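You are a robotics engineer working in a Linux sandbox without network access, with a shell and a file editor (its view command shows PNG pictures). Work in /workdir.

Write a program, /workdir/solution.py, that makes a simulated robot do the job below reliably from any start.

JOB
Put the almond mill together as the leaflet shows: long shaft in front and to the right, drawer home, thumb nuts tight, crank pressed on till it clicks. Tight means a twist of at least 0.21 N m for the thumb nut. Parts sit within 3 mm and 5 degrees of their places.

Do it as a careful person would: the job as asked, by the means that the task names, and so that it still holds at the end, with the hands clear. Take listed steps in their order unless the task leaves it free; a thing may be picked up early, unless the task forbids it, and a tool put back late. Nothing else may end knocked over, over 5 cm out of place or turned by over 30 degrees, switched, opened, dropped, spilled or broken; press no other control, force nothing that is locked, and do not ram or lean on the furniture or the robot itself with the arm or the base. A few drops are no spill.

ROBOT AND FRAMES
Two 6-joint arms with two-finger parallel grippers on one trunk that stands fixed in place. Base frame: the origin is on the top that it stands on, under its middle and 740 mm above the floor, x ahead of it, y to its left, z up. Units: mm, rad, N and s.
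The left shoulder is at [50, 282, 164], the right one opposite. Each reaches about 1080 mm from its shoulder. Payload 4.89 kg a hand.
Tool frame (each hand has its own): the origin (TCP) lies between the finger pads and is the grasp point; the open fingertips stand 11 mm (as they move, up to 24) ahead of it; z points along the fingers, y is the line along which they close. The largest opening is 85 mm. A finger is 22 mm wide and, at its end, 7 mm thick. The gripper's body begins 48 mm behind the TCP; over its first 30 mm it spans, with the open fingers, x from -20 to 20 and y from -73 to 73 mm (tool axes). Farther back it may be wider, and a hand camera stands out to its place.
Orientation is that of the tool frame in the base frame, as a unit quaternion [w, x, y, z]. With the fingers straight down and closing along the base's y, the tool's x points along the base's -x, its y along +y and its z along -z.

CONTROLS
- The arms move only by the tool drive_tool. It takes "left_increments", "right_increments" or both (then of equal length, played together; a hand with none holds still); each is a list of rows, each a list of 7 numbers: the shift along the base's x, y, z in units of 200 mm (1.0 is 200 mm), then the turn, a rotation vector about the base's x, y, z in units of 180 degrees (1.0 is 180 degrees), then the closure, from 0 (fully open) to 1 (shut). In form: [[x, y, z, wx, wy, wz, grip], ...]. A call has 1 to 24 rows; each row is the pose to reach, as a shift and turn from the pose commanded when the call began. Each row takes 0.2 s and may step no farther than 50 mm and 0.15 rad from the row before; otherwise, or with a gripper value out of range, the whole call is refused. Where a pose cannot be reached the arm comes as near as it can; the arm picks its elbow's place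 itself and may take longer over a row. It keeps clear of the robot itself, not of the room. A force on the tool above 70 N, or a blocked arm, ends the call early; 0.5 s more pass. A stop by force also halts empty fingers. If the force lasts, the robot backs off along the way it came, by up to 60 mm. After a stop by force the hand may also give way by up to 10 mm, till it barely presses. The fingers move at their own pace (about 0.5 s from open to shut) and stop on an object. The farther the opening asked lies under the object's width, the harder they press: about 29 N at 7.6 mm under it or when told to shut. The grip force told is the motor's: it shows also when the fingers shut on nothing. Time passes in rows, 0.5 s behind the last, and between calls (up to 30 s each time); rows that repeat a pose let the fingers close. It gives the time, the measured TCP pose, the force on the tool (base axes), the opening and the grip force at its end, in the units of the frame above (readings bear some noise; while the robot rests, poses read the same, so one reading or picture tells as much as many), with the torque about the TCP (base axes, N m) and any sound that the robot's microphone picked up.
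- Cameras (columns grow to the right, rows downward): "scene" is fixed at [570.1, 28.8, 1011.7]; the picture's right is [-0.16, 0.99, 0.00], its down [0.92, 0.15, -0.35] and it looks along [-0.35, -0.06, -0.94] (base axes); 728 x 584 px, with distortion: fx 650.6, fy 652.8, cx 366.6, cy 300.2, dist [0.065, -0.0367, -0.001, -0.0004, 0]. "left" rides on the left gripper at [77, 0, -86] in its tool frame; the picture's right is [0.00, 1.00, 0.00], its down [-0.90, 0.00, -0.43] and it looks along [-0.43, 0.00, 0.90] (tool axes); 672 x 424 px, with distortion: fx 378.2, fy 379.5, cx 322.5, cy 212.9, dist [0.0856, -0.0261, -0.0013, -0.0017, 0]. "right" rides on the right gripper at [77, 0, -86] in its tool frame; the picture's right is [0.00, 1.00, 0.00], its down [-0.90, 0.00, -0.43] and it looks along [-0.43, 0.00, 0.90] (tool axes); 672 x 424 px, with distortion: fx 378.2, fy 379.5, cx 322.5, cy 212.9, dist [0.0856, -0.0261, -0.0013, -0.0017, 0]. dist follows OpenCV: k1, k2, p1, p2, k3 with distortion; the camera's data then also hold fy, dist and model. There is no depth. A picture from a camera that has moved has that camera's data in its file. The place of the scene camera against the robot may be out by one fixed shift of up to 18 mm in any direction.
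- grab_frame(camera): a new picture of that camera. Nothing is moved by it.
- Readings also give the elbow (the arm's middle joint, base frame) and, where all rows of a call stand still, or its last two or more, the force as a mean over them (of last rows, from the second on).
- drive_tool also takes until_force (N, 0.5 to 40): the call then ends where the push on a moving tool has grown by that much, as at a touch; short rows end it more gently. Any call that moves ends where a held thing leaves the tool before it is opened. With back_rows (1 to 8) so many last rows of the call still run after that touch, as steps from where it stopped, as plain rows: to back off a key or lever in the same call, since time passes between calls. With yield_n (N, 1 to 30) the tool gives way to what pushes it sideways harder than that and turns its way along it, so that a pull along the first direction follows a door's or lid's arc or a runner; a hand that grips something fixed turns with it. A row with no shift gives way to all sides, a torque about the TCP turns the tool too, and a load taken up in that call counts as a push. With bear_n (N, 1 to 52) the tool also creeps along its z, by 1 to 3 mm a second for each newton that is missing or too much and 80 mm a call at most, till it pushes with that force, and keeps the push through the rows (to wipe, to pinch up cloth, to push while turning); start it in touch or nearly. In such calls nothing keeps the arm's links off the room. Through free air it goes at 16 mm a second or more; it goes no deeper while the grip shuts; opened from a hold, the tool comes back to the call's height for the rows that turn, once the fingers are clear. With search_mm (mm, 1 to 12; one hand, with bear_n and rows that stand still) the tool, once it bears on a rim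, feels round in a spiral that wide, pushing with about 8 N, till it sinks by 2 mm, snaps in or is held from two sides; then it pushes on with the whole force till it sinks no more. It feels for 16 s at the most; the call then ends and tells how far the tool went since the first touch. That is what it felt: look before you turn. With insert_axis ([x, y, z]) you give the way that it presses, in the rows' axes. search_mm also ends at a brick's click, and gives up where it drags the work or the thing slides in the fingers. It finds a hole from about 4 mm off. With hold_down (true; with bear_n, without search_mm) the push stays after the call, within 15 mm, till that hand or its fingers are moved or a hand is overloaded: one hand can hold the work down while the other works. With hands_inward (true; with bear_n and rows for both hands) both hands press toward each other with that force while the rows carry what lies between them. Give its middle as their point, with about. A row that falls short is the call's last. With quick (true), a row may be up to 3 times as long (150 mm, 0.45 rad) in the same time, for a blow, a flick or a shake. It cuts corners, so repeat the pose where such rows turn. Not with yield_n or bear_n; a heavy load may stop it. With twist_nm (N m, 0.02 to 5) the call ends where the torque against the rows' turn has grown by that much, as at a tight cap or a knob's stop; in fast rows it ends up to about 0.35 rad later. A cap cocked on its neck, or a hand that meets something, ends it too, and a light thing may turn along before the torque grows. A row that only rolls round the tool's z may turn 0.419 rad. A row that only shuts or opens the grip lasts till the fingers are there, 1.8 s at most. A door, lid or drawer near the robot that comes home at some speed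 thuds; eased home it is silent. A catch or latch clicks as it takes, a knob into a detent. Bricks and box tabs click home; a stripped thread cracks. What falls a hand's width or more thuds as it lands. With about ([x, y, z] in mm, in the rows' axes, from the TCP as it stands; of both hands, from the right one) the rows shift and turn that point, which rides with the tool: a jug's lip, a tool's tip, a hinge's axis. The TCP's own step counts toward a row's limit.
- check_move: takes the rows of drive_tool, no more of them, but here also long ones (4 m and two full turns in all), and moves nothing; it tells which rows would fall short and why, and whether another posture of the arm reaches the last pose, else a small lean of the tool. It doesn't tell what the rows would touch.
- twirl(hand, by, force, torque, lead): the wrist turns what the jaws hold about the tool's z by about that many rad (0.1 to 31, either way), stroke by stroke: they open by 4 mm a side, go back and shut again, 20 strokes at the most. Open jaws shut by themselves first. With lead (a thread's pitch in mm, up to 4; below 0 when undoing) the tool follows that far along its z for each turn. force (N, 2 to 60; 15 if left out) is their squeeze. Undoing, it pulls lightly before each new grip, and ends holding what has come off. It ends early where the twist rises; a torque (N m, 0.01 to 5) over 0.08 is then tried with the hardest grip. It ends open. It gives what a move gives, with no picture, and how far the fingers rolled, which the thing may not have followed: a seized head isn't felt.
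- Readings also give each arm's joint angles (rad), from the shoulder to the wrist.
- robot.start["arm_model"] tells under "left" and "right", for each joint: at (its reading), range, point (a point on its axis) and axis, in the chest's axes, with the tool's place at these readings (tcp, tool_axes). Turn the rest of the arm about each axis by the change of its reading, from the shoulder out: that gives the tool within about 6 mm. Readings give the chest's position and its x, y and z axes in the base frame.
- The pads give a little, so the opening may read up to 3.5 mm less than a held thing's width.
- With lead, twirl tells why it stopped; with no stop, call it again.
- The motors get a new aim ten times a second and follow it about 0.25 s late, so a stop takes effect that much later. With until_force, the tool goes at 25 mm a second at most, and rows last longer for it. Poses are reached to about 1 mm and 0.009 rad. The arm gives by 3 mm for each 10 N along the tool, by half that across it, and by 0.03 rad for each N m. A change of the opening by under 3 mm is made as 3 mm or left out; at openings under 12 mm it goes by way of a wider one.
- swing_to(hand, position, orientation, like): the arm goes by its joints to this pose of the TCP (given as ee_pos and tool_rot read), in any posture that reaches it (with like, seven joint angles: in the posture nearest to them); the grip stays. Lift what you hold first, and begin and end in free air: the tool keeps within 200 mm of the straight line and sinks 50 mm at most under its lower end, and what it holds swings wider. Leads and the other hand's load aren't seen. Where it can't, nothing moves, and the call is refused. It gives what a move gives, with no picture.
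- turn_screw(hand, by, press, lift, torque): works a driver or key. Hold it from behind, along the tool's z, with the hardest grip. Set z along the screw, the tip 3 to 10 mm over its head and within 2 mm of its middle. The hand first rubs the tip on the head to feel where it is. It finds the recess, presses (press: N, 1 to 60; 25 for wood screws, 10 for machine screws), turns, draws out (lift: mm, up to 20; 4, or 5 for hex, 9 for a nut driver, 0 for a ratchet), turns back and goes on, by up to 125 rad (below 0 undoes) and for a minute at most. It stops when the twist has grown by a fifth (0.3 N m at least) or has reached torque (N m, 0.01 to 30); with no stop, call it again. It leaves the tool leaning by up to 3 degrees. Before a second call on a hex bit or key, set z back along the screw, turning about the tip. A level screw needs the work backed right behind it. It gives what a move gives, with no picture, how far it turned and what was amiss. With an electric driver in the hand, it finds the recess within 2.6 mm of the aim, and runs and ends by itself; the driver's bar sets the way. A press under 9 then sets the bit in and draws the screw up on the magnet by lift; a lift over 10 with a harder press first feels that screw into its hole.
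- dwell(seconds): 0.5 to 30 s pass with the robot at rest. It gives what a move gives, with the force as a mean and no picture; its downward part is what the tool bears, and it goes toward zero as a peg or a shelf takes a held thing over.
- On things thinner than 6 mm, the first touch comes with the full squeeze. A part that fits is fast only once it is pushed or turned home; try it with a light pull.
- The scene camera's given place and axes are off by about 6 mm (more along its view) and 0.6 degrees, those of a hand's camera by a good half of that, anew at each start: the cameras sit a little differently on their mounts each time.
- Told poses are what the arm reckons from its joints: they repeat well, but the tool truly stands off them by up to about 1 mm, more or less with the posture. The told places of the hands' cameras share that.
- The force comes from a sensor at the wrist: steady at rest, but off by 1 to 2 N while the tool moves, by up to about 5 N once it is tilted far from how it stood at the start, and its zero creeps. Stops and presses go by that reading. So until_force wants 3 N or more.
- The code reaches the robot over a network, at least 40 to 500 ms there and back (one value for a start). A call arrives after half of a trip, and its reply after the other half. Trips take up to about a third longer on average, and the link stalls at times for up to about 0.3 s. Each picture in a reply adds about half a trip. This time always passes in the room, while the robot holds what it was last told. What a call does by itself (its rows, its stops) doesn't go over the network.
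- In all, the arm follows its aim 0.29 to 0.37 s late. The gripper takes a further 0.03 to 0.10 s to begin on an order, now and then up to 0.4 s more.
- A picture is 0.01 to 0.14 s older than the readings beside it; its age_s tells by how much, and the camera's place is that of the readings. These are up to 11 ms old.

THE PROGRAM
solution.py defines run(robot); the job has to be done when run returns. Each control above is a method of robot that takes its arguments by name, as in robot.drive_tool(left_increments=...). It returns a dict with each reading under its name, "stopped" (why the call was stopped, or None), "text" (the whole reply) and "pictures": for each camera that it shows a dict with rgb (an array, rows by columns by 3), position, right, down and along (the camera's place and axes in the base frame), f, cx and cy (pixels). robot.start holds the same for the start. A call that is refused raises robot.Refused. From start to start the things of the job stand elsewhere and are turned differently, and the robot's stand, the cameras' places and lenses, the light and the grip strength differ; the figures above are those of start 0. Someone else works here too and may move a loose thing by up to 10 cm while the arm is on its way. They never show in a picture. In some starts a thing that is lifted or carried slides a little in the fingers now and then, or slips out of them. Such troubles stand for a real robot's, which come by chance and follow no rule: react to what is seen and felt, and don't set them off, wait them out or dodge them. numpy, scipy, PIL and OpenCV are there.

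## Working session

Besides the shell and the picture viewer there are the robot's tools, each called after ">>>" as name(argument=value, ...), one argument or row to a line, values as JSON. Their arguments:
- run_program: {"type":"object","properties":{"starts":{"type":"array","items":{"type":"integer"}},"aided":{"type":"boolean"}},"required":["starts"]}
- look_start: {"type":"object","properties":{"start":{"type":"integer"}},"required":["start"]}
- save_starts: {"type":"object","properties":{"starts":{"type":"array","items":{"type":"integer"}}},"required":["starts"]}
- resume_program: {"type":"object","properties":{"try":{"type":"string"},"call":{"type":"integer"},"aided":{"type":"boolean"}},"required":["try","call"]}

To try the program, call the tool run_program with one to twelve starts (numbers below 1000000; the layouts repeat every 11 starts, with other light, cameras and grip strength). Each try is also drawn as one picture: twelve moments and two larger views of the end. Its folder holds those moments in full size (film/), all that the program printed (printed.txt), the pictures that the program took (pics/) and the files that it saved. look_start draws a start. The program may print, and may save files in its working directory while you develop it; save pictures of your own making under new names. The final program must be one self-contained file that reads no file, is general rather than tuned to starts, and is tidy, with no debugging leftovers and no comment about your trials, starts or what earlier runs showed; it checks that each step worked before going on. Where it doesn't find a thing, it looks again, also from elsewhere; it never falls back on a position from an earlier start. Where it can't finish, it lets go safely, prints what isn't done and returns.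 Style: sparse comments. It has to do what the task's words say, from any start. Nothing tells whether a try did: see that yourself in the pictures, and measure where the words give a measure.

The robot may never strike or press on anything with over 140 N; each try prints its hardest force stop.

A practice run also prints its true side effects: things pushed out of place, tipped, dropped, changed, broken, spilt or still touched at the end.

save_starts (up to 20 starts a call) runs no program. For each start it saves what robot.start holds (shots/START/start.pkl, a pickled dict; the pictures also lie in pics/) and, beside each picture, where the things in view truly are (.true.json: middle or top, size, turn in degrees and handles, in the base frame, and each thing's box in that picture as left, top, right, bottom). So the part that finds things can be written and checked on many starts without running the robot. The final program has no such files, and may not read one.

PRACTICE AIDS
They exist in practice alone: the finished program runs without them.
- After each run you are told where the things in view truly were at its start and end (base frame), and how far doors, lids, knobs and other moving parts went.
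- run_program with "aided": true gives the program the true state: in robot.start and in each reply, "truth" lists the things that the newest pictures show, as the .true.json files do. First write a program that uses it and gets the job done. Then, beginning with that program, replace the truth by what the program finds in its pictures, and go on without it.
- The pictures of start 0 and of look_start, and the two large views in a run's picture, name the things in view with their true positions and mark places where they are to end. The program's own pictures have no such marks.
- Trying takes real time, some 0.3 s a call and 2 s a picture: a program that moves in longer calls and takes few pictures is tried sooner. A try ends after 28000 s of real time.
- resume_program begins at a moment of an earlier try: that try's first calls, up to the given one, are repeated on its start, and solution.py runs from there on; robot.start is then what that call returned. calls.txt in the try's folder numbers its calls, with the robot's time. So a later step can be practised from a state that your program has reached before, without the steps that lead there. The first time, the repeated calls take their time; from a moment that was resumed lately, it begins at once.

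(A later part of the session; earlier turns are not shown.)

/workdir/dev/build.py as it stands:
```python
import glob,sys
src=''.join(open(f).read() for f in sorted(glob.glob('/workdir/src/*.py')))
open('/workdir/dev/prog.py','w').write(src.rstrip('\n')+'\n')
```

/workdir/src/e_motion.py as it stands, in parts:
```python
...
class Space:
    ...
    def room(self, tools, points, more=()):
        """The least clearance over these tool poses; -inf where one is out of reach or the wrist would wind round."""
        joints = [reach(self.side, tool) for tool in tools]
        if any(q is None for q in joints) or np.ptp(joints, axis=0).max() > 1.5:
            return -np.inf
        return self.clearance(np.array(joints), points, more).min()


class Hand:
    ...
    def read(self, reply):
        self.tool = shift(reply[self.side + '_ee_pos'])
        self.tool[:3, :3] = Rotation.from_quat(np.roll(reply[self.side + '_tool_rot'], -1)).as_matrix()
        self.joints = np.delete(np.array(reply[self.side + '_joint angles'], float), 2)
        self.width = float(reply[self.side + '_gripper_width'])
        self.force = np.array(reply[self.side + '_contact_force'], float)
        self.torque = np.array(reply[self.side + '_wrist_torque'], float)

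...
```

>>> run_program(
  starts=[4,0,5,3],
)

```text
start 4: the program crashed; ended at 338 s after 137 calls; force stops 0; side effects: none; picture: runs/020_start4/film.png
truly, at the start (base frame, mm): flour drawer middle [45.0, 130.0, 21.0], turned -60.0 degrees; short shaft roller middle [250.0, -199.0, 30.0], turned 2.0 degrees; long shaft roller middle [166.0, -224.0, 30.0], turned 17.0 degrees; mill hopper middle [226.0, 232.0, 28.0], turned -116.0 degrees; hopper lid middle [23.0, 293.0, 17.0], turned -127.0 degrees; thumb nut middle [91.0, -115.0, 9.0], turned -64.0 degrees; thumb nut middle [37.0, -125.0, 9.0], turned -57.0 degrees; mill crank middle [19.0, -271.0, 9.0], turned -30.0 degrees; leaflet middle [440.0, 22.0, 133.0], turned -96.0 degrees; roller rest middle [208.0, -200.0, 7.0], turned -89.0 degrees
truly, at the end (base frame, mm): flour drawer middle [155.0, 11.0, 29.0], turned -90.0 degrees; short shaft roller middle [187.0, 11.0, 98.0], turned 0.0 degrees; long shaft roller middle [142.0, -14.0, 98.0], turned 179.0 degrees; mill hopper middle [165.0, 10.0, 153.0], turned 90.0 degrees; hopper lid middle [23.0, 293.0, 17.0], turned -127.0 degrees; thumb nut middle [91.0, -115.0, 9.0], turned -64.0 degrees; thumb nut middle [165.0, 78.0, 144.0], turned -146.0 degrees; mill crank middle [19.0, -271.0, 9.0], turned -30.0 degrees; leaflet middle [440.0, 22.0, 133.0], turned -96.0 degrees; roller rest middle [208.0, -200.0, 7.0], turned -89.0 degrees
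Trying again: no hand has room.
Trying again: no hand has room.
Trying again: no hand has room.
Trying again: no hand has room.
Trying again: no hand has room.
Trying again: no hand has room.
Trying again: no hand has room.
Trying again: no hand has room.
Traceback (most recent call last):
  File "solution.py", line 8, in run
    job.install(name); save(job,name.replace(' ','_'))
    ~~~~~~~~~~~^^^^^^
  File "/workdir/dev/prog.py", line 1587, in install
    raise Failed(f'the {name} could not be put in')
prog.Failed: the first nut could not be put in

start 0: the program crashed; ended at 357 s after 147 calls; force stops 0; side effects: none; picture: runs/020_start0/film.png
truly, at the start (base frame, mm): flour drawer middle [267.0, -94.0, 21.0], turned 100.0 degrees; short shaft roller middle [34.0, 247.0, 30.0], turned 153.0 degrees; long shaft roller middle [119.0, 228.0, 30.0], turned 167.0 degrees; mill hopper middle [61.0, -168.0, 28.0], turned 105.0 degrees; hopper lid middle [314.0, -273.0, 17.0], turned 142.0 degrees; thumb nut middle [320.0, 62.0, 9.0], turned 126.0 degrees; thumb nut middle [285.0, 195.0, 9.0], turned 103.0 degrees; mill crank middle [259.0, 302.0, 9.0], turned -179.0 degrees
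truly, at the end (base frame, mm): flour drawer middle [145.0, 41.0, 29.0], turned 91.0 degrees; short shaft roller middle [113.0, 41.0, 98.0], turned 0.0 degrees; long shaft roller middle [158.0, 63.0, 98.0], turned 0.0 degrees; mill hopper middle [136.0, 40.0, 153.0], turned 90.0 degrees; hopper lid middle [314.0, -273.0, 17.0], turned 142.0 degrees; thumb nut middle [320.0, 62.0, 9.0], turned 126.0 degrees; thumb nut middle [135.0, -28.0, 144.0], turned -166.0 degrees; mill crank middle [259.0, 302.0, 9.0], turned -179.0 degrees; leaflet middle [-166.0, -61.0, 133.0], turned 88.0 degrees; roller rest middle [71.0, 227.0, 7.0], turned 62.0 degrees
Trying again: no hand has room.
Trying again: no hand has room.
Trying again: no hand has room.
Trying again: no hand has room.
Trying again: no hand has room.
Trying again: no hand has room.
Trying again: no hand has room.
Trying again: no hand has room.
Traceback (most recent call last):
  File "solution.py", line 8, in run
    job.install(name); save(job,name.replace(' ','_'))
    ~~~~~~~~~~~^^^^^^
  File "/workdir/dev/prog.py", line 1587, in install
    raise Failed(f'the {name} could not be put in')
prog.Failed: the first nut could not be put in

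start 5: the program crashed; ended at 331 s after 150 calls; force stops 0; side effects: none; picture: runs/020_start5/film.png
truly, at the start (base frame, mm): flour drawer middle [239.0, 114.0, 21.0], turned -14.0 degrees; short shaft roller middle [309.0, -210.0, 30.0], turned 5.0 degrees; long shaft roller middle [226.0, -238.0, 30.0], turned 19.0 degrees; mill hopper middle [261.0, 325.0, 28.0], turned 65.0 degrees; hopper lid middle [17.0, 255.0, 17.0], turned -5.0 degrees; thumb nut middle [128.0, -162.0, 9.0], turned -61.0 degrees; thumb nut middle [14.0, -177.0, 9.0], turned -88.0 degrees; leaflet middle [507.0, -31.0, 133.0], turned -88.0 degrees
truly, at the end (base frame, mm): flour drawer middle [205.0, -39.0, 29.0], turned -90.0 degrees; short shaft roller middle [237.0, -40.0, 98.0], turned -1.0 degrees; long shaft roller middle [192.0, -63.0, 98.0], turned 1.0 degrees; mill hopper middle [215.0, -40.0, 153.0], turned -90.0 degrees; hopper lid middle [17.0, 255.0, 17.0], turned -5.0 degrees; thumb nut middle [128.0, -162.0, 9.0], turned -61.0 degrees; thumb nut middle [215.0, 28.0, 144.0], turned -178.0 degrees; mill crank middle [78.0, -304.0, 9.0], turned 8.0 degrees; leaflet middle [507.0, -31.0, 133.0], turned -88.0 degrees; roller rest middle [267.0, -213.0, 7.0], turned -87.0 degrees
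Trying again: the hopper is not where it was.
Trying again: no hand has room.
Trying again: no hand has room.
Trying again: no hand has room.
Trying again: no hand has room.
Trying again: no hand has room.
Trying again: no hand has room.
Trying again: no hand has room.
Trying again: no hand has room.
Traceback (most recent call last):
  File "solution.py", line 8, in run
    job.install(name); save(job,name.replace(' ','_'))
    ~~~~~~~~~~~^^^^^^
  File "/workdir/dev/prog.py", line 1587, in install
    raise Failed(f'the {name} could not be put in')
prog.Failed: the first nut could not be put in

start 3: the program crashed; ended at 297 s after 137 calls; force stops 0; side effects: none; picture: runs/020_start3/film.png
truly, at the start (base frame, mm): flour drawer middle [315.0, -81.0, 21.0], turned 80.0 degrees; short shaft roller middle [61.0, 232.0, 30.0], turned 171.0 degrees; long shaft roller middle [148.0, 241.0, 30.0], turned -174.0 degrees; mill hopper middle [41.0, -168.0, 28.0], turned 104.0 degrees; hopper lid middle [243.0, -233.0, 17.0], turned -13.0 degrees; thumb nut middle [187.0, -78.0, 9.0], turned 29.0 degrees; thumb nut middle [300.0, 84.0, 9.0], turned -28.0 degrees; mill crank middle [316.0, 263.0, 9.0], turned 167.0 degrees
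truly, at the end (base frame, mm): flour drawer middle [145.0, 40.0, 29.0], turned 90.0 degrees; short shaft roller middle [113.0, 40.0, 98.0], turned 0.0 degrees; long shaft roller middle [158.0, 63.0, 98.0], turned 0.0 degrees; mill hopper middle [135.0, 40.0, 153.0], turned 90.0 degrees; hopper lid middle [243.0, -233.0, 17.0], turned -13.0 degrees; thumb nut middle [135.0, -28.0, 144.0], turned -161.0 degrees; thumb nut middle [300.0, 84.0, 9.0], turned -28.0 degrees; mill crank middle [316.0, 263.0, 9.0], turned 167.0 degrees; roller rest middle [103.0, 225.0, 7.0], turned 80.0 degrees; leaflet middle [-165.0, 0.0, 133.0], turned 89.0 degrees
Trying again: no hand has room.
Trying again: no hand has room.
Trying again: no hand has room.
Trying again: no hand has room.
Trying again: no hand has room.
Trying again: no hand has room.
Trying again: no hand has room.
Trying again: no hand has room.
Traceback (most recent call last):
  File "solution.py", line 8, in run
    job.install(name); save(job,name.replace(' ','_'))
    ~~~~~~~~~~~^^^^^^
  File "/workdir/dev/prog.py", line 1587, in install
    raise Failed(f'the {name} could not be put in')
prog.Failed: the first nut could not be put in
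```

```bash
cd /workdir; python3 - <<'E'
s=open('src/e_motion.py').read()
s=s.replace("np.ptp(joints, axis=0).max() > 1.5","np.abs(np.diff(joints, axis=0)).max(initial=0) > 2")
open('src/e_motion.py','w').write(s)
E
python3 dev/build.py; for s in 4 0 5 3; do echo "--- $s"; grep -v "search \|choose\|  mill\|mount\|state" runs/020_start$s/log.txt | sed 's/array//g; s/np.float64//g' | cut -c1-190 | sed -n '2,200p'; done | head -150; grep -h "state hopper" runs/020*/log.txt
```

```text
--- 4
  27 long ends [0.   0.42 0.   0.  ]
  27 plan drawer left [ 330. -310.  330.] room 5.0 tilt 0 0
  32 close look drawer [-0.7  -0.35  0.46] 0.2 0.66
  36 grip 3.9 [ 0.  -0.6  0.3] [ 0.3  -1.69  0.34] 0.2 0.72
  39   held (([-0.71,  0.31,  1.37]), ([-0.06, -0.15,  0.13]), 0.61) (([-0.93,  0.23,  1.55]), ([ 0.03, -0.28,  0.2 ]), 0.61)
  41   held (([ 0.04, -0.15, -0.06]), ([ 0.09, -0.12,  0.14]), 0.64) (([ 0.08, -0.16, -0.08]), ([ 0.11, -0.1 ,  0.16]), 0.64)
  43   held (([-0.17, -0.39, -0.07]), ([ 0.02, -0.18,  0.13]), 0.62) (([-0.22, -0.43,  0.01]), ([ 0.07, -0.2 ,  0.16]), 0.63)
  45   held (([ 0.06, -0.13,  0.32]), ([ 0.04, -0.19,  0.16]), 0.62) (([ 0.07,  0.24, -0.28]), ([-0.32, -0.42, -0.11]), 0.6)
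  49   [49] extra {'stopped in row 8 (left hand)': "the force on the tool changed by as much as was asked; the commanded pose now lies on the row's line, as far along as the tool got"}
  49 seat drawer short -0.5 [-0.29 -0.29 -0.28] [ 0.3 -0.1  0.9]
  55   [55] extra {'stopped in row 23 (left hand)': "the force on the tool changed by as much as was asked; the commanded pose now lies on the row's line, as far along as the tool got"}
  55 drawer pushed 6.5 [-0.8 -1.3 -0.2]
  58 check drawer [-0.88 -0.83 -0.36] 1.3 0.76
  58 plan long roller right [330. 310. 330.] room 5.0 tilt 10 10
  63 close look long roller [-0.04  0.43 -0.11] 0.4 0.64
  67 grip 49.9 [-0.8  0.5  0.9] [-0.82 -0.27  0.09] 0.2 0.64
  70   held (([-0.37, -0.  ,  0.01]), ([ 0.13,  0.01, -0.02]), 0.76) (([-0.49,  0.01,  0.16]), ([ 0.15,  0.2 , -0.01]), 0.76)
  72   held (([-0.  ,  0.14, -0.06]), ([ 0.16,  0.02, -0.04]), 0.76) (([-0.03,  0.16, -0.03]), ([0.34, 0.41, 0.07]), 0.75)
  75   [75] extra {'stopped in row 7 (right hand)': "the force on the tool changed by as much as was asked; the commanded pose now lies on the row's line, as far along as the tool got"}
  75 seat long roller short -0.4 [ 0.29 -0.34 -0.36] [ 0.4  0.1 -1.9]
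  78 check long roller [0.22 0.37 0.61] 0.8 0.65
  78 plan short roller right [330. 310. 330.] room 5.0 tilt 0 0
  82 close look short roller [-0.79 -0.2   0.26] 0.1 0.83
  86 grip 49.9 [ 0.2 -0.2  0.8] [-0.03  0.12  1.08] 0.1 0.72
  90   held (([-0.2 ,  0.21, -1.42]), ([ 0.18, -0.01,  0.04]), 0.62) (([-0.25,  0.23, -1.34]), ([ 0.33, -0.32,  0.12]), 0.64)
  93   [93] extra {'stopped in row 7 (right hand)': "the force on the tool changed by as much as was asked; the commanded pose now lies on the row's line, as far along as the tool got"}
  93 seat short roller short 1.3 [-0.08  0.08  1.28] [ 0.6 -0.2 -1.5]
  96 check short roller [-0.59  0.48  1.65] 0.9 0.85
  96 plan hopper left [ 330. -310.  330.] room 5.0 tilt 10 10
 101 close look hopper [ 0.6  -0.69 -0.12] 0.1 0.84
 105 grip 55.9 [-1.6  1.9  6.6] [-0.12 -2.09  0.56] 0.2 0.68
 109   held (([-1.18,  1.7 , -0.39]), ([ 0.05,  0.01, -0.04]), 0.68) (([-1.47,  1.69, -0.19]), ([ 0.12, -0.16, -0.01]), 0.72)
 111   held (([-0.3 ,  0.3 ,  0.26]), ([-0.05, -0.12,  0.02]), 0.71) (([-0.34,  0.31,  0.29]), ([-0.06, -0.14,  0.02]), 0.72)
 114   [114] extra {'stopped in row 7 (left hand)': "the force on the tool changed by as much as was asked; the commanded pose now lies on the row's line, as far along as the tool got"}
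 114 seat hopper short 0.9 [-0.06  0.3   0.87] [ 0.1 -0.8 -2.4]
 117 check hopper [-0.22 -0.26  0.38] 0.2 0.8
 117 plan first nut right [330. 310. 330.] room 5.0 tilt 0 0
 122 close look first nut [-1.13  1.79  0.62] 0.0 0.79
 126 grip 28.1 [-0.7 -0.3  1.8] [-0.76 -0.18 -0.77] 0.0 0.75
 130   held (([-0.01,  0.16, -0.68]), ([-0.03,  1.73,  0.  ]), 0.58) (([-1.5 ,  0.51,  1.57]), ([-0.36,  1.8 ,  0.02]), 0.73)
 132   held (([-0.05,  0.1 ,  0.45]), ([-0.11, -0.18,  0.  ]), 0.73) (([-0.13,  0.14,  0.58]), ([-0.46, -0.24,  0.01]), 0.8)
 135   [135] extra {'stopped in row 7 (right hand)': "the force on the tool changed by as much as was asked; the commanded pose now lies on the row's line, as far along as the tool got"}
 135 seat first nut short -0.5 [ 0.42 -1.23 -0.43] [-3.5 -1.9  0.9]
--- 0
  29 long ends [0.71 0.   0.18 0.  ]
  29 plan drawer right [330. 310. 330.] room 5.0 tilt 0 0
  33 close look drawer [-0.36  0.52  0.88] 0.1 0.58
  37 grip 3.9 [ 0.2 -0.2  0.5] [0.48 0.67 0.69] 0.4 0.53
  40   held (([-1.32,  0.2 , -0.61]), ([-0.18,  0.52,  0.06]), 0.46) (([-1.55,  0.47, -0.62]), ([-1.37,  0.32, -0.37]), 0.54)
  42   held (([-0.16,  0.21,  0.59]), ([-0.33, -0.17, -0.1 ]), 0.58) (([-0.07, -0.16,  0.08]), ([-1.03, -0.21, -0.18]), 0.47)
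  44   held (([-0.11, -0.  , -0.06]), ([-0.15, -0.02, -0.23]), 0.53) (([-0.11,  0.01, -0.08]), ([-0.2 , -0.02, -0.25]), 0.53)
  47   [47] extra {'stopped in row 9 (right hand)': "the force on the tool changed by as much as was asked; the commanded pose now lies on the row's line, as far along as the tool got"}
  48   [48] drive_tool stopped: stopped in row 2 (right hand): it sank and bears again, or is held from two sides; the commanded pose is now the measured one
  48   [48] extra {'the right tool went since the first touch': [1.4, 1.0, -4.6], 'stopped in row 2 (right hand)': 'it sank and bears again, or is held from two sides; the commanded pose is 
  48 seat drawer short 3.1 [ 1.94 -1.99  3.08] [ 1.4 -0.8  0.5]
  51   held (([ 1.  , -0.01,  1.16]), ([-0.17,  0.21, -0.11]), 0.52) (([ 4.23,  0.04, -0.43]), ([-0.19,  1.86, -0.33]), 0.46)
  53   held (([-0.18,  0.04, -0.58]), ([-0.02,  0.07, -0.01]), 0.51) (([-0.19,  0.04, -0.55]), ([-0.02,  0.07, -0.02]), 0.5)
  57   [57] extra {'stopped in row 4 (right hand)': "the force on the tool changed by as much as was asked; the commanded pose now lies on the row's line, as far along as the tool got"}
  58   [58] extra {'the right tool went since the first touch': [2.6, 1.6, -1.9]}
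  58 seat drawer short 1.6 [ 2.5  -2.76  1.63] [3.4 1.5 7.1]
  64   [64] extra {'stopped in row 23 (right hand)': "the force on the tool changed by as much as was asked; the commanded pose now lies on the row's line, as far along as the tool got"}
  64 drawer pushed 6.6 [ 2.5  0.6 -1.1]
  67 check drawer [ 1.27 -0.83  0.06] 1.0 0.77
  67 plan long roller left [ 330. -310.  330.] room 4.1 tilt 20 0
  71 close look long roller [-0.18 -0.67 -1.26] 0.1 0.86
  75 grip 49.9 [0.9 1.2 0.8] [ 0.56 -1.56  0.45] 0.0 0.88
  78   held (([ 0.37,  0.28, -0.19]), ([-0.13, -0.  ,  0.03]), 0.86) (([ 0.44,  0.3 , -0.29]), ([-0.15, -0.07,  0.01]), 0.84)
  80   held (([0.15, 0.16, 0.13]), ([0.08, 0.01, 0.04]), 0.85) (([0.18, 0.16, 0.09]), ([0.11, 0.03, 0.06]), 0.84)
  83   [83] extra {'stopped in row 7 (left hand)': "the force on the tool changed by as much as was asked; the commanded pose now lies on the row's line, as far along as the tool got"}
  83 seat long roller short -0.0 [ 0.5  -0.13 -0.05] [ 0.4  0.3 -2.2]
  86 check long roller [ 0.28 -0.29  0.14] 0.5 0.85
  86 plan short roller left [ 330. -310.  330.] room 2.7 tilt 50 10
  89 close look short roller [-1.15 -0.45 -0.75] 0.0 0.83
  93 grip 49.9 [0.9 4.  4.9] [-0.19 -1.32  0.84] 0.2 0.78
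  95   [95] extra {'the left upper arm leant on something, up to 10 N': ''}
  96   held (([ 0.05, -0.76,  1.29]), ([ 0.07, -0.02, -0.21]), 0.37) (([-6.41, -0.15, -0.61]), ([-0.5 , -0.01,  0.42]), 0.76)
  98   held (([0.3 , 0.19, 0.29]), ([-0.13, -0.05, -0.16]), 0.75) (([0.41, 0.27, 0.12]), ([-0.64, -0.77, -0.48]), 0.74)
 100   held (([0.1 , 0.03, 0.17]), ([-0.33, -0.11, -0.35]), 0.78) (([0.16, 0.06, 0.1 ]), ([-0.54, -0.69, -0.55]), 0.77)
 102   held (([-0.26,  0.07, -0.22]), ([-0.12, -0.01, -0.01]), 0.75) (([-0.32,  0.07, -0.14]), ([-0.13, -0.09, -0.02]), 0.76)
 105   [105] extra {'stopped in row 7 (left hand)': "the force on the tool changed by as much as was asked; the commanded pose now lies on the row's line, as far along as the tool got"}
 105 seat short roller short -0.0 [0.35 0.08 0.04] [-0.5 -1.1 -2.4]
 108 check short roller [ 0.83 -0.03  0.74] 0.2 0.83
 108 plan hopper right [330. 310. 330.] room 5.0 tilt 0 0
 112 close look hopper [-0.42  0.04  0.47] 0.0 0.72
 116 grip 56.2 [-1.2 -0.9  5.8] [ 0.44 -0.8   0.77] 0.0 0.7
 119   held (([-0.41, -0.19, -0.02]), ([-0.05, -0.19,  0.08]), 0.73) (([-0.54, -0.17,  0.09]), ([-0.1 , -0.27,  0.06]), 0.73)
 121   held (([-0.44, -0.07, -0.05]), ([-0.08, -0.2 ,  0.07]), 0.73) (([-0.56, -0.05,  0.06]), ([-0.12, -0.28,  0.06]), 0.74)
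 124   [124] extra {'stopped in row 8 (right hand)': "the force on the tool changed by as much as was asked; the commanded pose now lies on the row's line, as far along as the tool got"}
 124 seat hopper short 1.0 [-0.15  0.32  0.99] [ 0.8  0.6 -2.5]
 127 check hopper [-0.09 -0.65  0.7 ] 0.3 0.76
 127 plan first nut left [ 330. -310.  330.] room 5.0 tilt 0 0
 131 close look first nut [-1.32 -1.53 -0.89] 0.0 0.67
 135 grip 27.3 [0.  0.  0.5] [ 0.22 -0.67 -0.25] 0.0 0.71
 138   held (([ 0.32, -0.65,  2.16]), ([-0.07,  1.49,  0.  ]), 0.63) (([ 0.79, -0.64,  1.76]), ([-0.28,  2.16,  0.02]), 0.66)
 140   held (([ 0.1 , -0.01, -0.63]), ([-0.12,  0.61,  0.  ]), 0.65) (([ 0.19,  0.05, -0.67]), ([-0.43,  0.79,  0.02]), 0.66)
 142   held (([0.13, 0.2 , 0.16]), ([-0.12, -0.01,  0.  ]), 0.66) (([ 0.51,  0.25, -0.23]), ([-0.47,  0.37,  0.02]), 0.64)
 144   [144] extra {'stopped in row 11 (left hand)': "the force on the tool changed by as much as was asked; the commanded pose now lies on the row's line, as far along as the tool got"}
 145   [145] drive_tool stopped: stopped in row 2 (left hand): it sank and bears again, or is held from two sides; the commanded pose is now the measured one
 145   [145] extra {'the left tool went since the first touch': [1.0, 0.0, -8.0], 'stopped in row 2 (left hand)': 'it sank and bears again, or is held from two sides; the commanded pose is n
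 145 seat first nut short -1.6 [ 0.03 -1.64 -1.6 ] [-0.2  0.2  1.2]
--- 5
  26 long ends [0.04 0.68 0.04 0.02]
  26 plan drawer left [ 330. -310.  330.] room 5.0 tilt 0 0
  31 close look drawer [ 1.7  -0.78 -0.94] 0.5 0.69
  35 grip 4.0 [0.5 0.5 0.2] [0.26 0.43 0.33] 0.0 0.65
  38   held (([0.5 , 0.55, 0.59]), ([-0.19, -0.42, -0.07]), 0.58) (([0.64, 0.59, 0.35]), ([-0.09, -0.36,  0.01]), 0.55)
  40   held (([-0.11,  0.07, -0.31]), ([-0.25, -0.14,  0.01]), 0.6) (([-0.08,  0.18, -0.47]), ([-0.5 , -0.19, -0.1 ]), 0.6)
  42   held (([-0.02,  0.68, -0.33]), ([0.09, 0.02, 0.14]), 0.5) (([-0.  ,  0.73, -0.36]), ([0.2 , 0.02, 0.19]), 0.5)
  44   held (([0.38, 0.01, 0.4 ]), ([ 0.2 , -0.05,  0.22]), 0.49) (([0.43, 0.06, 0.3 ]), ([ 0.18, -0.04,  0.21]), 0.49)
  48   [48] extra {'stopped in row 8 (left hand)': "the force on the tool changed by as much as was asked; the commanded pose now lies on the row's line, as far along as the tool got"}
  48 seat drawer short -1.1 [ 0.38  0.03 -0.91] [0.3 0.2 0.7]
  54   [54] extra {'stopped in row 22 (left hand)': "the force on the tool changed by as much as was asked; the commanded pose now lies on the row's line, as far along as the tool got"}
  54 drawer pushed 6.8 [-1.7  0.  -0.3]
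  57 check drawer [-0.09 -0.75 -0.52] 1.2 0.74
  57 plan long roller right [330. 310. 330.] room 5.0 tilt 10 10
  62 close look long roller [-0.65  0.6  -0.1 ] 0.1 0.79
  66 grip 49.9 [ 0.1 -0.4 -0.2] [-0.68 -0.06  0.29] 0.0 0.73
  69   held (([-0.01, -0.06, -0.48]), ([ 0.15, -0.  ,  0.05]), 0.79) (([-0.01, -0.07, -0.49]), ([ 0.16, -0.07,  0.05]), 0.78)
  71   held (([ 0.03, -0.12, -0.09]), ([-0.06, -0.  , -0.13]), 0.79) (([ 0.17,  0.03, -0.32]), ([ 0.11, -0.05, -0.03]), 0.77)
  73   held (([ 0.08, -0.25,  0.02]), ([ 0.16, -0.  , -0.01]), 0.76) (([ 0.11, -0.26, -0.02]), ([ 0.19, -0.01,  0.01]), 0.77)
  76   [76] extra {'stopped in row 8 (right hand)': "the force on the tool changed by as much as was asked; the commanded pose now lies on the row's line, as far along as the tool got"}
  76 seat long roller short -0.2 [ 0.39 -0.31 -0.21] [ 0.5 -0.4 -2.7]
  79 check long roller [ 0.11  0.38 -0.41] 0.4 0.81
  79 plan short roller right [330. 310. 330.] room 5.0 tilt 0 0
  83 close look short roller [-0.74  0.    0.23] 0.8 0.71
  87 grip 49.9 [ 0.1 -0.3  0. ] [-0.2  -0.45  0.81] 0.0 0.83
  91   held (([ 0.86,  0.51, -0.12]), ([-0.04,  0.  , -0.02]), 0.77) (([ 1.  ,  0.56, -0.37]), ([-0.07,  0.01, -0.07]), 0.77)
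  93   held (([ 0.06, -0.05, -0.41]), ([-0.06,  0.  ,  0.  ]), 0.76) (([ 0.07, -0.06, -0.42]), ([-0.07,  0.04,  0.  ]), 0.76)
  96   [96] extra {'stopped in row 7 (right hand)': "the force on the tool changed by as much as was asked; the commanded pose now lies on the row's line, as far along as the tool got"}
  96 seat short roller short -0.3 [ 0.17 -0.17 -0.26] [ 0.9 -0.5 -2.4]
  99 check short roller [-0.11 -0.06  0.93] 0.6 0.82
  99 plan hopper left [ 330. -310.  330.] room 5.0 tilt 10 10
 104 close look hopper [2.06 3.33 0.08] 1.4 0.09
 108 plan hopper left [ 330. -310.  330.] room 5.0 tilt 10 10
 110 close look hopper [ 2.97 -1.46 -0.25] 0.0 0.75
 114 grip 55.9 [-0.3  0.4  0.2] [0.8  1.23 0.05] 0.1 0.65
 118   held (([ 1.33, -0.34,  0.44]), ([-0.2 , -0.51,  0.03]), 0.57) (([ 1.96, -0.2 , -0.01]), ([-0.32, -0.12,  0.13]), 0.61)
 120   held (([ 0.24,  0.06, -0.74]), ([-0.05,  0.36,  0.2 ]), 0.62) (([ 0.23,  0.06, -0.73]), ([-0.06,  0.36,  0.21]), 0.62)
 122   held (([0.13, 0.06, 0.42]), ([-0.05, -0.01,  0.05]), 0.62) (([0.16, 0.06, 0.4 ]), ([-0.05,  0.01,  0.05]), 0.62)
 125   [125] extra {'stopped in row 7 (left hand)': "the force on the tool changed by as much as was asked; the commanded pose now lies on the row's line, as far along as the tool got"}
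 125 seat hopper short 1.3 [ 0.17 -0.11  1.34] [ 0.1 -0.3 -1.2]
 128 check hopper [ 0.63 -0.31  0.57] 0.5 0.73
 128 plan first nut right [330. 310. 330.] room 5.0 tilt 0 0
 133 close look first nut [-1.07  1.3   0.25] 0.0 0.76
 137 grip 28.1 [0.4 0.  0. ] [-0.86  0.3   0.89] 0.0 0.59
 141   held (([ 0.03, -0.22,  0.93]), ([-0.09,  1.51,  0.  ]), 0.55) (([-0.19, -0.2 ,  1.26]), ([-0.44,  1.59,  0.02]), 0.61)
 143   held (([-0.1 , -0.12, -0.96]), ([-0.03,  0.01,  0.  ]), 0.65) (([-0.49, -0.09, -0.23]), ([-0.21, -0.03,  0.  ]), 0.61)
 145   held (([-0.05, -0.34,  0.13]), ([-0.16,  0.03,  0.  ]), 0.64) (([-0.28, -0.26,  0.53]), ([-0.45, -0.04,  0.01]), 0.64)
 148   [148] extra {'stopped in row 5 (right hand)': "the force on the tool changed by as much as was asked; the commanded pose now lies on the row's line, as far along as the tool got"}
 127 == state hopper call 127 t 318.9
 115 == state hopper call 115 t 255.5
 117 == state hopper call 117 t 285.4
 128 == state hopper call 128 t 271.7
```

```bash
cd /workdir && wc -l src/*.py && cat solution.py && cat dev/harness.py && cat dev/build.py && cat src/a_geometry.py src/b_parts.py
```

```text
  230 src/a_geometry.py
  101 src/b_parts.py
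  137 src/c_arm.py
  283 src/d_vision.py
  208 src/e_motion.py
  216 src/f_plan.py
  135 src/g_look.py
  277 src/h_job.py
 1587 total
import sys; sys.path.insert(0,'/workdir/dev')
from harness import *
def run(robot):
    job=Job(Spy(robot)); quiet(job)
    try:
        job.survey(); save(job,'survey')
        for name in list(STEPS)[:6]:
            job.install(name); save(job,name.replace(' ','_'))
    finally: finish(job)
import sys,pickle,os; sys.path.insert(0,'/workdir/dev')
import numpy as np
np.set_printoptions(precision=2,suppress=True,linewidth=170,legacy='1.25')
import prog
from prog import *
class Spy:
    """counts calls, keeps pictures"""
    def __init__(s,robot,n=0): s.r=robot; s.n=n; s.start=robot.start; s.Refused=robot.Refused; s.last=robot.start; s.shots=[]; s.keys=set(robot.start)|{'stopped','text','pictures','fingers rolled','strokes'}
    def __getattr__(s,k):
        f=getattr(s.r,k)
        def g(**a):
            s.n+=1; r=f(**a)
            if k=='grab_frame': s.shots.append((a['camera'],r['pictures'][a['camera']],{k:v for k,v in s.last.items() if k!='pictures'},s.n))
            elif 'left_ee_pos' in r: s.last=r
            if r.get('stopped') and 'as much as was asked' not in r['stopped']: prog.log(f'  [{s.n}] {k} stopped:',r['stopped'])
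            extra={x:r[x] for x in r if x not in s.keys and 'mean' not in x and 'allow' not in x}
            if extra and k!='grab_frame': prog.log(f'  [{s.n}] extra',extra)
            return r
        return g
LOG=[]
def quiet(job):
    def log(*w):
        t=f'{job.robot.n:4d} '+' '.join(str(x) for x in w); LOG.append(t); open('log.txt','a').write(t+'\n')
    prog.log=log
def save(job,tag):
    pickle.dump(dict(n=job.robot.n,extra={k:v for k,v in job.__dict__.items() if k in('poses','unseen','done','bench','origin','seated')},hands=[h.__dict__ for h in job.hands]),open(f'state_{tag}.pkl','wb')); prog.log('== state',tag,'call',job.robot.n,'t',job.robot.last.get('time_s'))
def load(robot,run,tag):
    import glob
    d=pickle.load(open(glob.glob(f'/workdir/runs/{run}*/state_{tag}.pkl')[0],'rb'))
    job=Job(Spy(robot,d['n'])); job.__dict__.update(d['extra'])
    for h,x in zip(job.hands,d['hands']): h.__dict__.update(x)
    job.note(robot.start); return job
def finish(job): pickle.dump(job.robot.shots,open('log.pkl','wb'))
import glob,sys
src=''.join(open(f).read() for f in sorted(glob.glob('/workdir/src/*.py')))
open('/workdir/dev/prog.py','w').write(src.rstrip('\n')+'\n')
"""Puts the almond mill together: drawer, rollers, hopper, thumb nuts, crank, lid.

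Parts are found by fitting their shapes to the pictures. Poses are 4x4 matrices in mm.
A part's own axes are those of the mill it ends up in: x to the right, y to the back, z up.
"""
from itertools import chain, combinations, product

import cv2
import numpy as np
from scipy.ndimage import maximum_filter
from scipy.spatial import ConvexHull, cKDTree
from scipy.spatial.transform import Rotation

X, Y, Z = np.eye(3)
PI = np.pi
norm = np.linalg.norm


def log(*words):
    print(*words)


class Failed(Exception):
    """A step could not be done."""


# ---------------------------------------------------------------- geometry

def unit(v):
    return v / np.maximum(norm(v, axis=-1, keepdims=True), 1e-12)


def shift(p):
    T = np.eye(4)
    T[:3, 3] = p
    return T


def turn(rotvec):
    T = np.eye(4)
    T[:3, :3] = cv2.Rodrigues(np.array(rotvec, float))[0]
    return T


def frame(p, x, y, z):
    T = shift(p)
    T[:3, :3] = Rotation.from_matrix(np.c_[x, y, z]).as_matrix()
    return T


def nudge(v):
    return shift(v[:3]) @ turn(v[3:6])


def inv(T):
    out = np.eye(4)
    out[:3, :3] = T[:3, :3].T
    out[:3, 3] = -T[:3, :3].T @ T[:3, 3]
    return out


def apply(T, points):
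    return points @ T[:3, :3].T + T[:3, 3]


def rotvec(T):
    return Rotation.from_matrix(T[:3, :3]).as_rotvec()


def gap(A, B):
    """Distance and angle between two poses."""
    return norm(A[:3, 3] - B[:3, 3]), norm(rotvec(inv(A) @ B))


def blend(A, B, share):
    return shift(share * (B[:3, 3] - A[:3, 3])) @ A @ turn(share * rotvec(inv(A) @ B))


def aim(eye, target, up):
    """A camera's pose."""
    along = unit(np.subtract(target, eye))
    right = unit(np.cross(along, up))
    return frame(eye, right, np.cross(along, right), along)


def across(t):
    a = unit(np.cross(t, np.eye(3)[np.argmin(np.abs(t), axis=-1)]))
    return a, np.cross(t, a)


def ring(axis, count):
    u, v = across(np.array(axis, float))
    a = np.arange(count)[:, None] * 2 * PI / count
    return np.cos(a) * u + np.sin(a) * v, np.cos(a) * v - np.sin(a) * u


class Hull:
    """A convex solid."""

    def __init__(self, stuff, corners):
        self.stuff, self.corners = stuff, np.array(corners, float)
        planes = ConvexHull(self.corners).equations
        self.planes = planes[np.unique(planes.round(5) + 0.0, axis=0, return_index=True)[1]]

    def distance(self, points):
        beyond = points @ self.planes[:, :3].T + self.planes[:, 3]
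        outside = np.maximum(self.corners.min(0) - points, points - self.corners.max(0))
        deepest = beyond.max(-1)
        return np.where(deepest > 0, np.maximum(deepest, norm(np.maximum(outside, 0), axis=-1)), deepest)

    def edges(self, step):
        on = np.abs(self.corners @ self.planes[:, :3].T + self.planes[:, 3]) < 1e-4
        for i, j in combinations(range(len(self.corners)), 2):
            d = self.corners[j] - self.corners[i]
            n = int(norm(d) / step + 0.4)
            if n and (on[i] & on[j]).sum() > 1:
                yield self.corners[i] + np.outer((np.arange(n) + 0.5) / n, d), np.tile(unit(d), (n, 1))


class Rod:
    """A cylinder from a to b; rims names the ends whose edges are sharp."""

    def __init__(self, stuff, a, b, radius, rims=(0, 1)):
        self.stuff, self.radius, self.rims = stuff, radius, rims
        self.a, self.b = np.array(a, float), np.array(b, float)
        self.axis, self.length = unit(self.b - self.a), norm(self.b - self.a)
        out = ring(self.axis, 24)[0]
        ends = [[*self.axis, -self.axis @ self.b], [*-self.axis, self.axis @ self.a]]
        self.planes = np.r_[np.c_[out, -out @ self.a - 0.992 * radius], ends]
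        self.corners = np.r_[self.a + radius * out[::2], self.b + radius * out[::2]]

    def distance(self, points):
        h = (points - self.a) @ self.axis
        side = norm(points - self.a - h[..., None] * self.axis, axis=-1) - self.radius
        end = np.maximum(-h, h - self.length)
        return np.where((side > 0) & (end > 0), np.hypot(side, end), np.maximum(side, end))

    def edges(self, step):
        out, along = ring(self.axis, max(12, int(2 * PI * self.radius / step)))
        for k in self.rims:
            yield (self.a, self.b)[k] + self.radius * out, along

    def flanks(self, eye, step):
        w = eye - self.a
        w = w - (w @ self.axis) * self.axis
        c, w = min(self.radius / max(norm(w), 1e-6), 1), unit(w)
        n = max(2, int(1.5 * self.length / step))
        spine = self.a + np.outer((np.arange(n) + 1) / (n + 1), self.b - self.a)
        for k in (-1, 1):
            out = c * w + k * np.sqrt(1 - c * c) * np.cross(self.axis, w)
            yield spine + self.radius * out, np.tile(self.axis, (n, 1))


def box(stuff, xs, ys, zs):
    return Hull(stuff, list(product(xs, ys, zs)))


def slab(stuff, xs, profile):
    return Hull(stuff, [(x, y, z) for x in xs for y, z in profile])


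def joined(pairs):
    return [np.concatenate(column) for column in zip(*pairs)]


class Shape:
    """A union of solids, with the edges that show in a picture."""

    def __init__(self, solids, holes=(), step=4.0):
        self.solids, self.holes, self.step = solids, holes, step
        self.corners = np.concatenate([s.corners for s in solids])
        self.low, self.high = self.corners.min(0), self.corners.max(0)
        self.middle, self.radius = (self.low + self.high) / 2, norm(self.high - self.low) / 2
        self.centres = np.array([s.corners.mean(0) for s in solids])
        self.radii = np.array([norm(s.corners - c, axis=1).max() for s, c in zip(solids, self.centres)])
        self.sharp = None

    def distance(self, points):
        return np.min([s.distance(points) for s in self.solids], axis=0)

    def skin(self, step):
        """Points spread over the corners and edges."""
        return np.concatenate([self.corners] + [p for s in self.solids for p, _ in s.edges(step)])

    def outline(self, eye):
        if self.sharp is None:
            points, along = joined(e for s in self.solids for e in s.edges(self.step))
            u, v = across(along)
            a = (np.arange(24)[:, None, None] + 0.37) * PI / 12
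            solid = (self.distance(points + 0.4 * (np.cos(a) * u + np.sin(a) * v)) < 0).sum(0)
            keep = (np.abs(solid - 12) > 1) & (solid < 22)
            self.sharp = [(points[keep], along[keep])]
            for centre, axis, radius in self.holes:
                out, along = ring(axis, 14)
                self.sharp.append((centre + radius * out, along))
        flanks = [f for s in self.solids if isinstance(s, Rod) for f in s.flanks(eye, self.step)]
        return joined(self.sharp + flanks)

    def hides(self, eye, points, slack=0.25):
        """Which of the points a solid hides from the eye; a positive slack shrinks the solids."""
        hidden = np.zeros(len(points), bool)
        if not len(points):
            return hidden
        sight = unit(points.mean(0) - eye)
        cone = np.arccos(np.clip((unit(points - eye) @ sight).min(), -1, 1))
        away = self.centres - eye
        size = np.arcsin(np.minimum((self.radii + 3) / norm(away, axis=1), 1))
        for k in np.flatnonzero((np.arccos(np.clip(unit(away) @ sight, -1, 1)) < cone + size) | (size > 1.5)):
            planes = self.solids[k].planes
            ahead = (points - eye) @ planes[:, :3].T
            t = -(planes[:, :3] @ eye + planes[:, 3] + slack) / np.where(ahead == 0, 1e-9, ahead)
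            hidden |= np.maximum(np.where(ahead < 0, t, 0).max(1), 0) < np.minimum(np.where(ahead >= 0, t, 1).min(1), 1)
        return hidden

    def plan(self, count):
        """Points seen from above: on each kind of stuff, and (x, y) just around the shape."""
        xy = np.random.default_rng(0).uniform(self.low[:2] - 12, self.high[:2] + 12, (4000, 2))
        tops = []
        for s in self.solids:
            room = -(xy @ s.planes[:, :2].T + s.planes[:, 3]) / np.where(np.abs(s.planes[:, 2]) < 1e-6, 1e-6, s.planes[:, 2])
            rising = s.planes[:, 2] > -1e-6
            top = room[:, rising].min(1)
            tops.append(np.where(top > room[:, ~rising].max(1), top, -np.inf))
        top, stuff = np.max(tops, 0), np.array([s.stuff for s in self.solids])[np.argmax(tops, 0)]
        on = np.isfinite(top)
        away = cKDTree(xy[on]).query(xy)[0]
        faces = {s.stuff: np.c_[xy, top - 2][on & (stuff == s.stuff)][:count] for s in self.solids}
        return faces, xy[(away > 7) & (away < 14)][:count]


# ---------------------------------------------------------------- the things

FLOOR, WALL_TOP, SLOT_Y, SHAFT_Z, STUD_X, STUD_TOP = 8.0, 124.7, 23.0, 98.1, 68.0, 146.0
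PLATE, HOPPER_HEIGHT, NUT_HEIGHT, SHAFT_END = 3.0, 56.0, 16.6, 103.6


def mill_shape():
    solids = [box('red', (-60, 60), (-96.8, 59.8), (0, FLOOR)), box('red', (-43.1, 43.1), (52.2, 56), (FLOOR, 68.8))]
    for s in (-1, 1):
        wall = (s * 43.1, s * 54.9)
        middle = [(k * y, z) for k in (-1, 1) for y, z in ((17.9, 94.1), (17.9, 123.2), (16.4, WALL_TOP))]
        solids += [box('red', wall, (-55.7, 55.7), (FLOOR, 94.1)), slab('red', wall, middle),
                   box('red', (s * 54.9, s * 80.9), (-11.9, 11.9), (114, WALL_TOP)),
                   Rod('steel', (s * STUD_X, 0, WALL_TOP), (s * STUD_X, 0, STUD_TOP), 3.05, (0,))]
        for k, tab in ((-1, -80.2), (1, 42.6)):
            horn = ((28, 94.1), (55.7, 94.1), (40.1, WALL_TOP), (29.5, WALL_TOP), (28, 123.2))
            solids += [slab('red', wall, [(k * y, z) for y, z in horn]),
                       box('red', (s * 60, s * 82.1), (tab - 11.8, tab + 11.8), (0, 3.7)),
                       Rod('steel', (s * 72.1, tab, 3.7), (s * 72.1, tab, 7.1), 4.9, (1,))]
    return Shape(solids, step=5)


def drawer_shape():
    solids = [box('wood', (-37.2, 37.2), (-48.4, 48.4), (0, 4.5)),
              Rod('brass', (0, -52, 24), (0, -60, 24), 4.3, ()), Rod('brass', (0, -60, 24), (0, -72, 24), 8.3, ())]
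    for s in (-1, 1):
        solids += [box('wood', (-40.8, 40.8), (s * 48.4, s * 51.8), (0, 41.4)),
                   box('wood', (s * 37.2, s * 40.8), (-48.4, 48.4), (0, 41.4))]
    return Shape(solids)


def roller_shape(end):
    return Shape([Rod('stone', -24.9 * X, 24.9 * X, 22),
                  Rod('steel', -41.7 * X, -24.9 * X, 7, (0,)), Rod('steel', 24.9 * X, 41.7 * X, 7, (1,)),
                  Rod('steel', -57.8 * X, -41.7 * X, 3.8, (0,)), Rod('steel', 41.7 * X, end * X, 3.8, (1,))], step=3)


def hopper_shape():
    funnel = [(i * x, j * y, z) for i in (-1, 1) for j in (-1, 1) for x, y, z in ((16.5, 16.5, PLATE), (28.1, 45.1, 41.8))]
    solids = [box('steel', (-81.1, 81.1), (-30.1, 30.1), (0, PLATE)), Hull('steel', funnel)]
    for s in (-1, 1):
        solids += [box('steel', (s * 25, s * 28.1), (-45.1, 45.1), (41.8, 55.8)),
                   box('steel', (-25, 25), (s * 42, s * 45.1), (41.8, 55.8))]
    return Shape(solids, [((s * STUD_X, 0, PLATE), Z, 3.8) for s in (-1, 1)])


def nut_shape():
    return Shape([Rod('brass', 6.3 * Z, NUT_HEIGHT * Z, 13.8), Rod('brass', 0 * Z, 6.3 * Z, 6.8, (0,))],
                 [(NUT_HEIGHT * Z, Z, 2.9)], step=3)


def crank_shape():
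    """Origin at the socket's mouth, the arm along y."""
    return Shape([Rod('steel', 0 * X, 21.2 * X, 9), box('steel', (15.6, 20.6), (0, 66.6), (-6.5, 6.5)),
                  Rod('black', (26, 60.3, 0), (59, 60.3, 0), 8.3, (1,))], [(0 * X, X, 4.6)], step=3)


def lid_shape():
    return Shape([box('wood', (-30.2, 30.2), (-47.2, 47.2), (6, 11.6)), box('wood', (-24, 24), (-41, 41), (0, 6)),
                  Rod('brass', 11.6 * Z, 18 * Z, 5.2, ()), Rod('brass', 18 * Z, 34 * Z, 9.2, ())])


class Kind:
    """A sort of thing: its shape, how high its origin rests, and the turn after which it looks the same."""

    def __init__(self, shape, height=0.0, period=2 * PI):
        self.shape, self.height, self.period = shape, height, period
        self.faces, self.around = shape.plan(48)
        self.points = shape.skin(15)


def leaflet_kind():
    """Only its foot stands out: higher up the wall behind has the same colour."""
    kind = Kind(Shape([slab('paper', (-210, 210), ((-96, 0), (96, 0), (52, 265)))], step=12))
    row = np.linspace(-198, 198, 17)
    inside = [(x, -88) for x in row] + list(product((-198, 198), range(-88, -50, 8)))
    kind.faces = {'paper': np.array([(x, y, 1.8 * (y + 96)) for x, y in inside])}
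    kind.around = np.array([(x, -108) for x in row] + list(product((-226, 226), range(-96, -58, 8))), float)
    return kind


KINDS = {
    'mill': Kind(mill_shape()),
    'drawer': Kind(drawer_shape()),
    'long roller': Kind(roller_shape(SHAFT_END), 30.0),
    'short roller': Kind(roller_shape(57.8), 30.0, PI),
    'roller rest': Kind(Shape([box('wood', (-45, 45), (-80, 80), (0, 7.5))], step=5), period=PI),
    'hopper': Kind(hopper_shape(), period=PI),
    'lid': Kind(lid_shape(), period=PI),
    'crank': Kind(crank_shape(), 9.0),
    'first nut': Kind(nut_shape(), period=0),
    'second nut': Kind(nut_shape(), period=0),
    'leaflet': leaflet_kind(),
}
POST = [(Shape([Rod('robot', 0 * Z, 52 * Z, 51), Rod('robot', 52 * Z, 86 * Z, 45),
                box('robot', (-120, 71), (-29, 29), (86, 104))]), np.eye(4)),
        (Shape([Rod('robot', (-2, 0, 100), (-155, 0, 780), 18)]), np.eye(4)),
        (Shape([box('robot', (-190, -60), (-50, 50), (780, 920))]), np.eye(4))]
LONG_END = Shape([Rod('steel', 64 * X, SHAFT_END * X, 3.8, (1,))], step=3)
```

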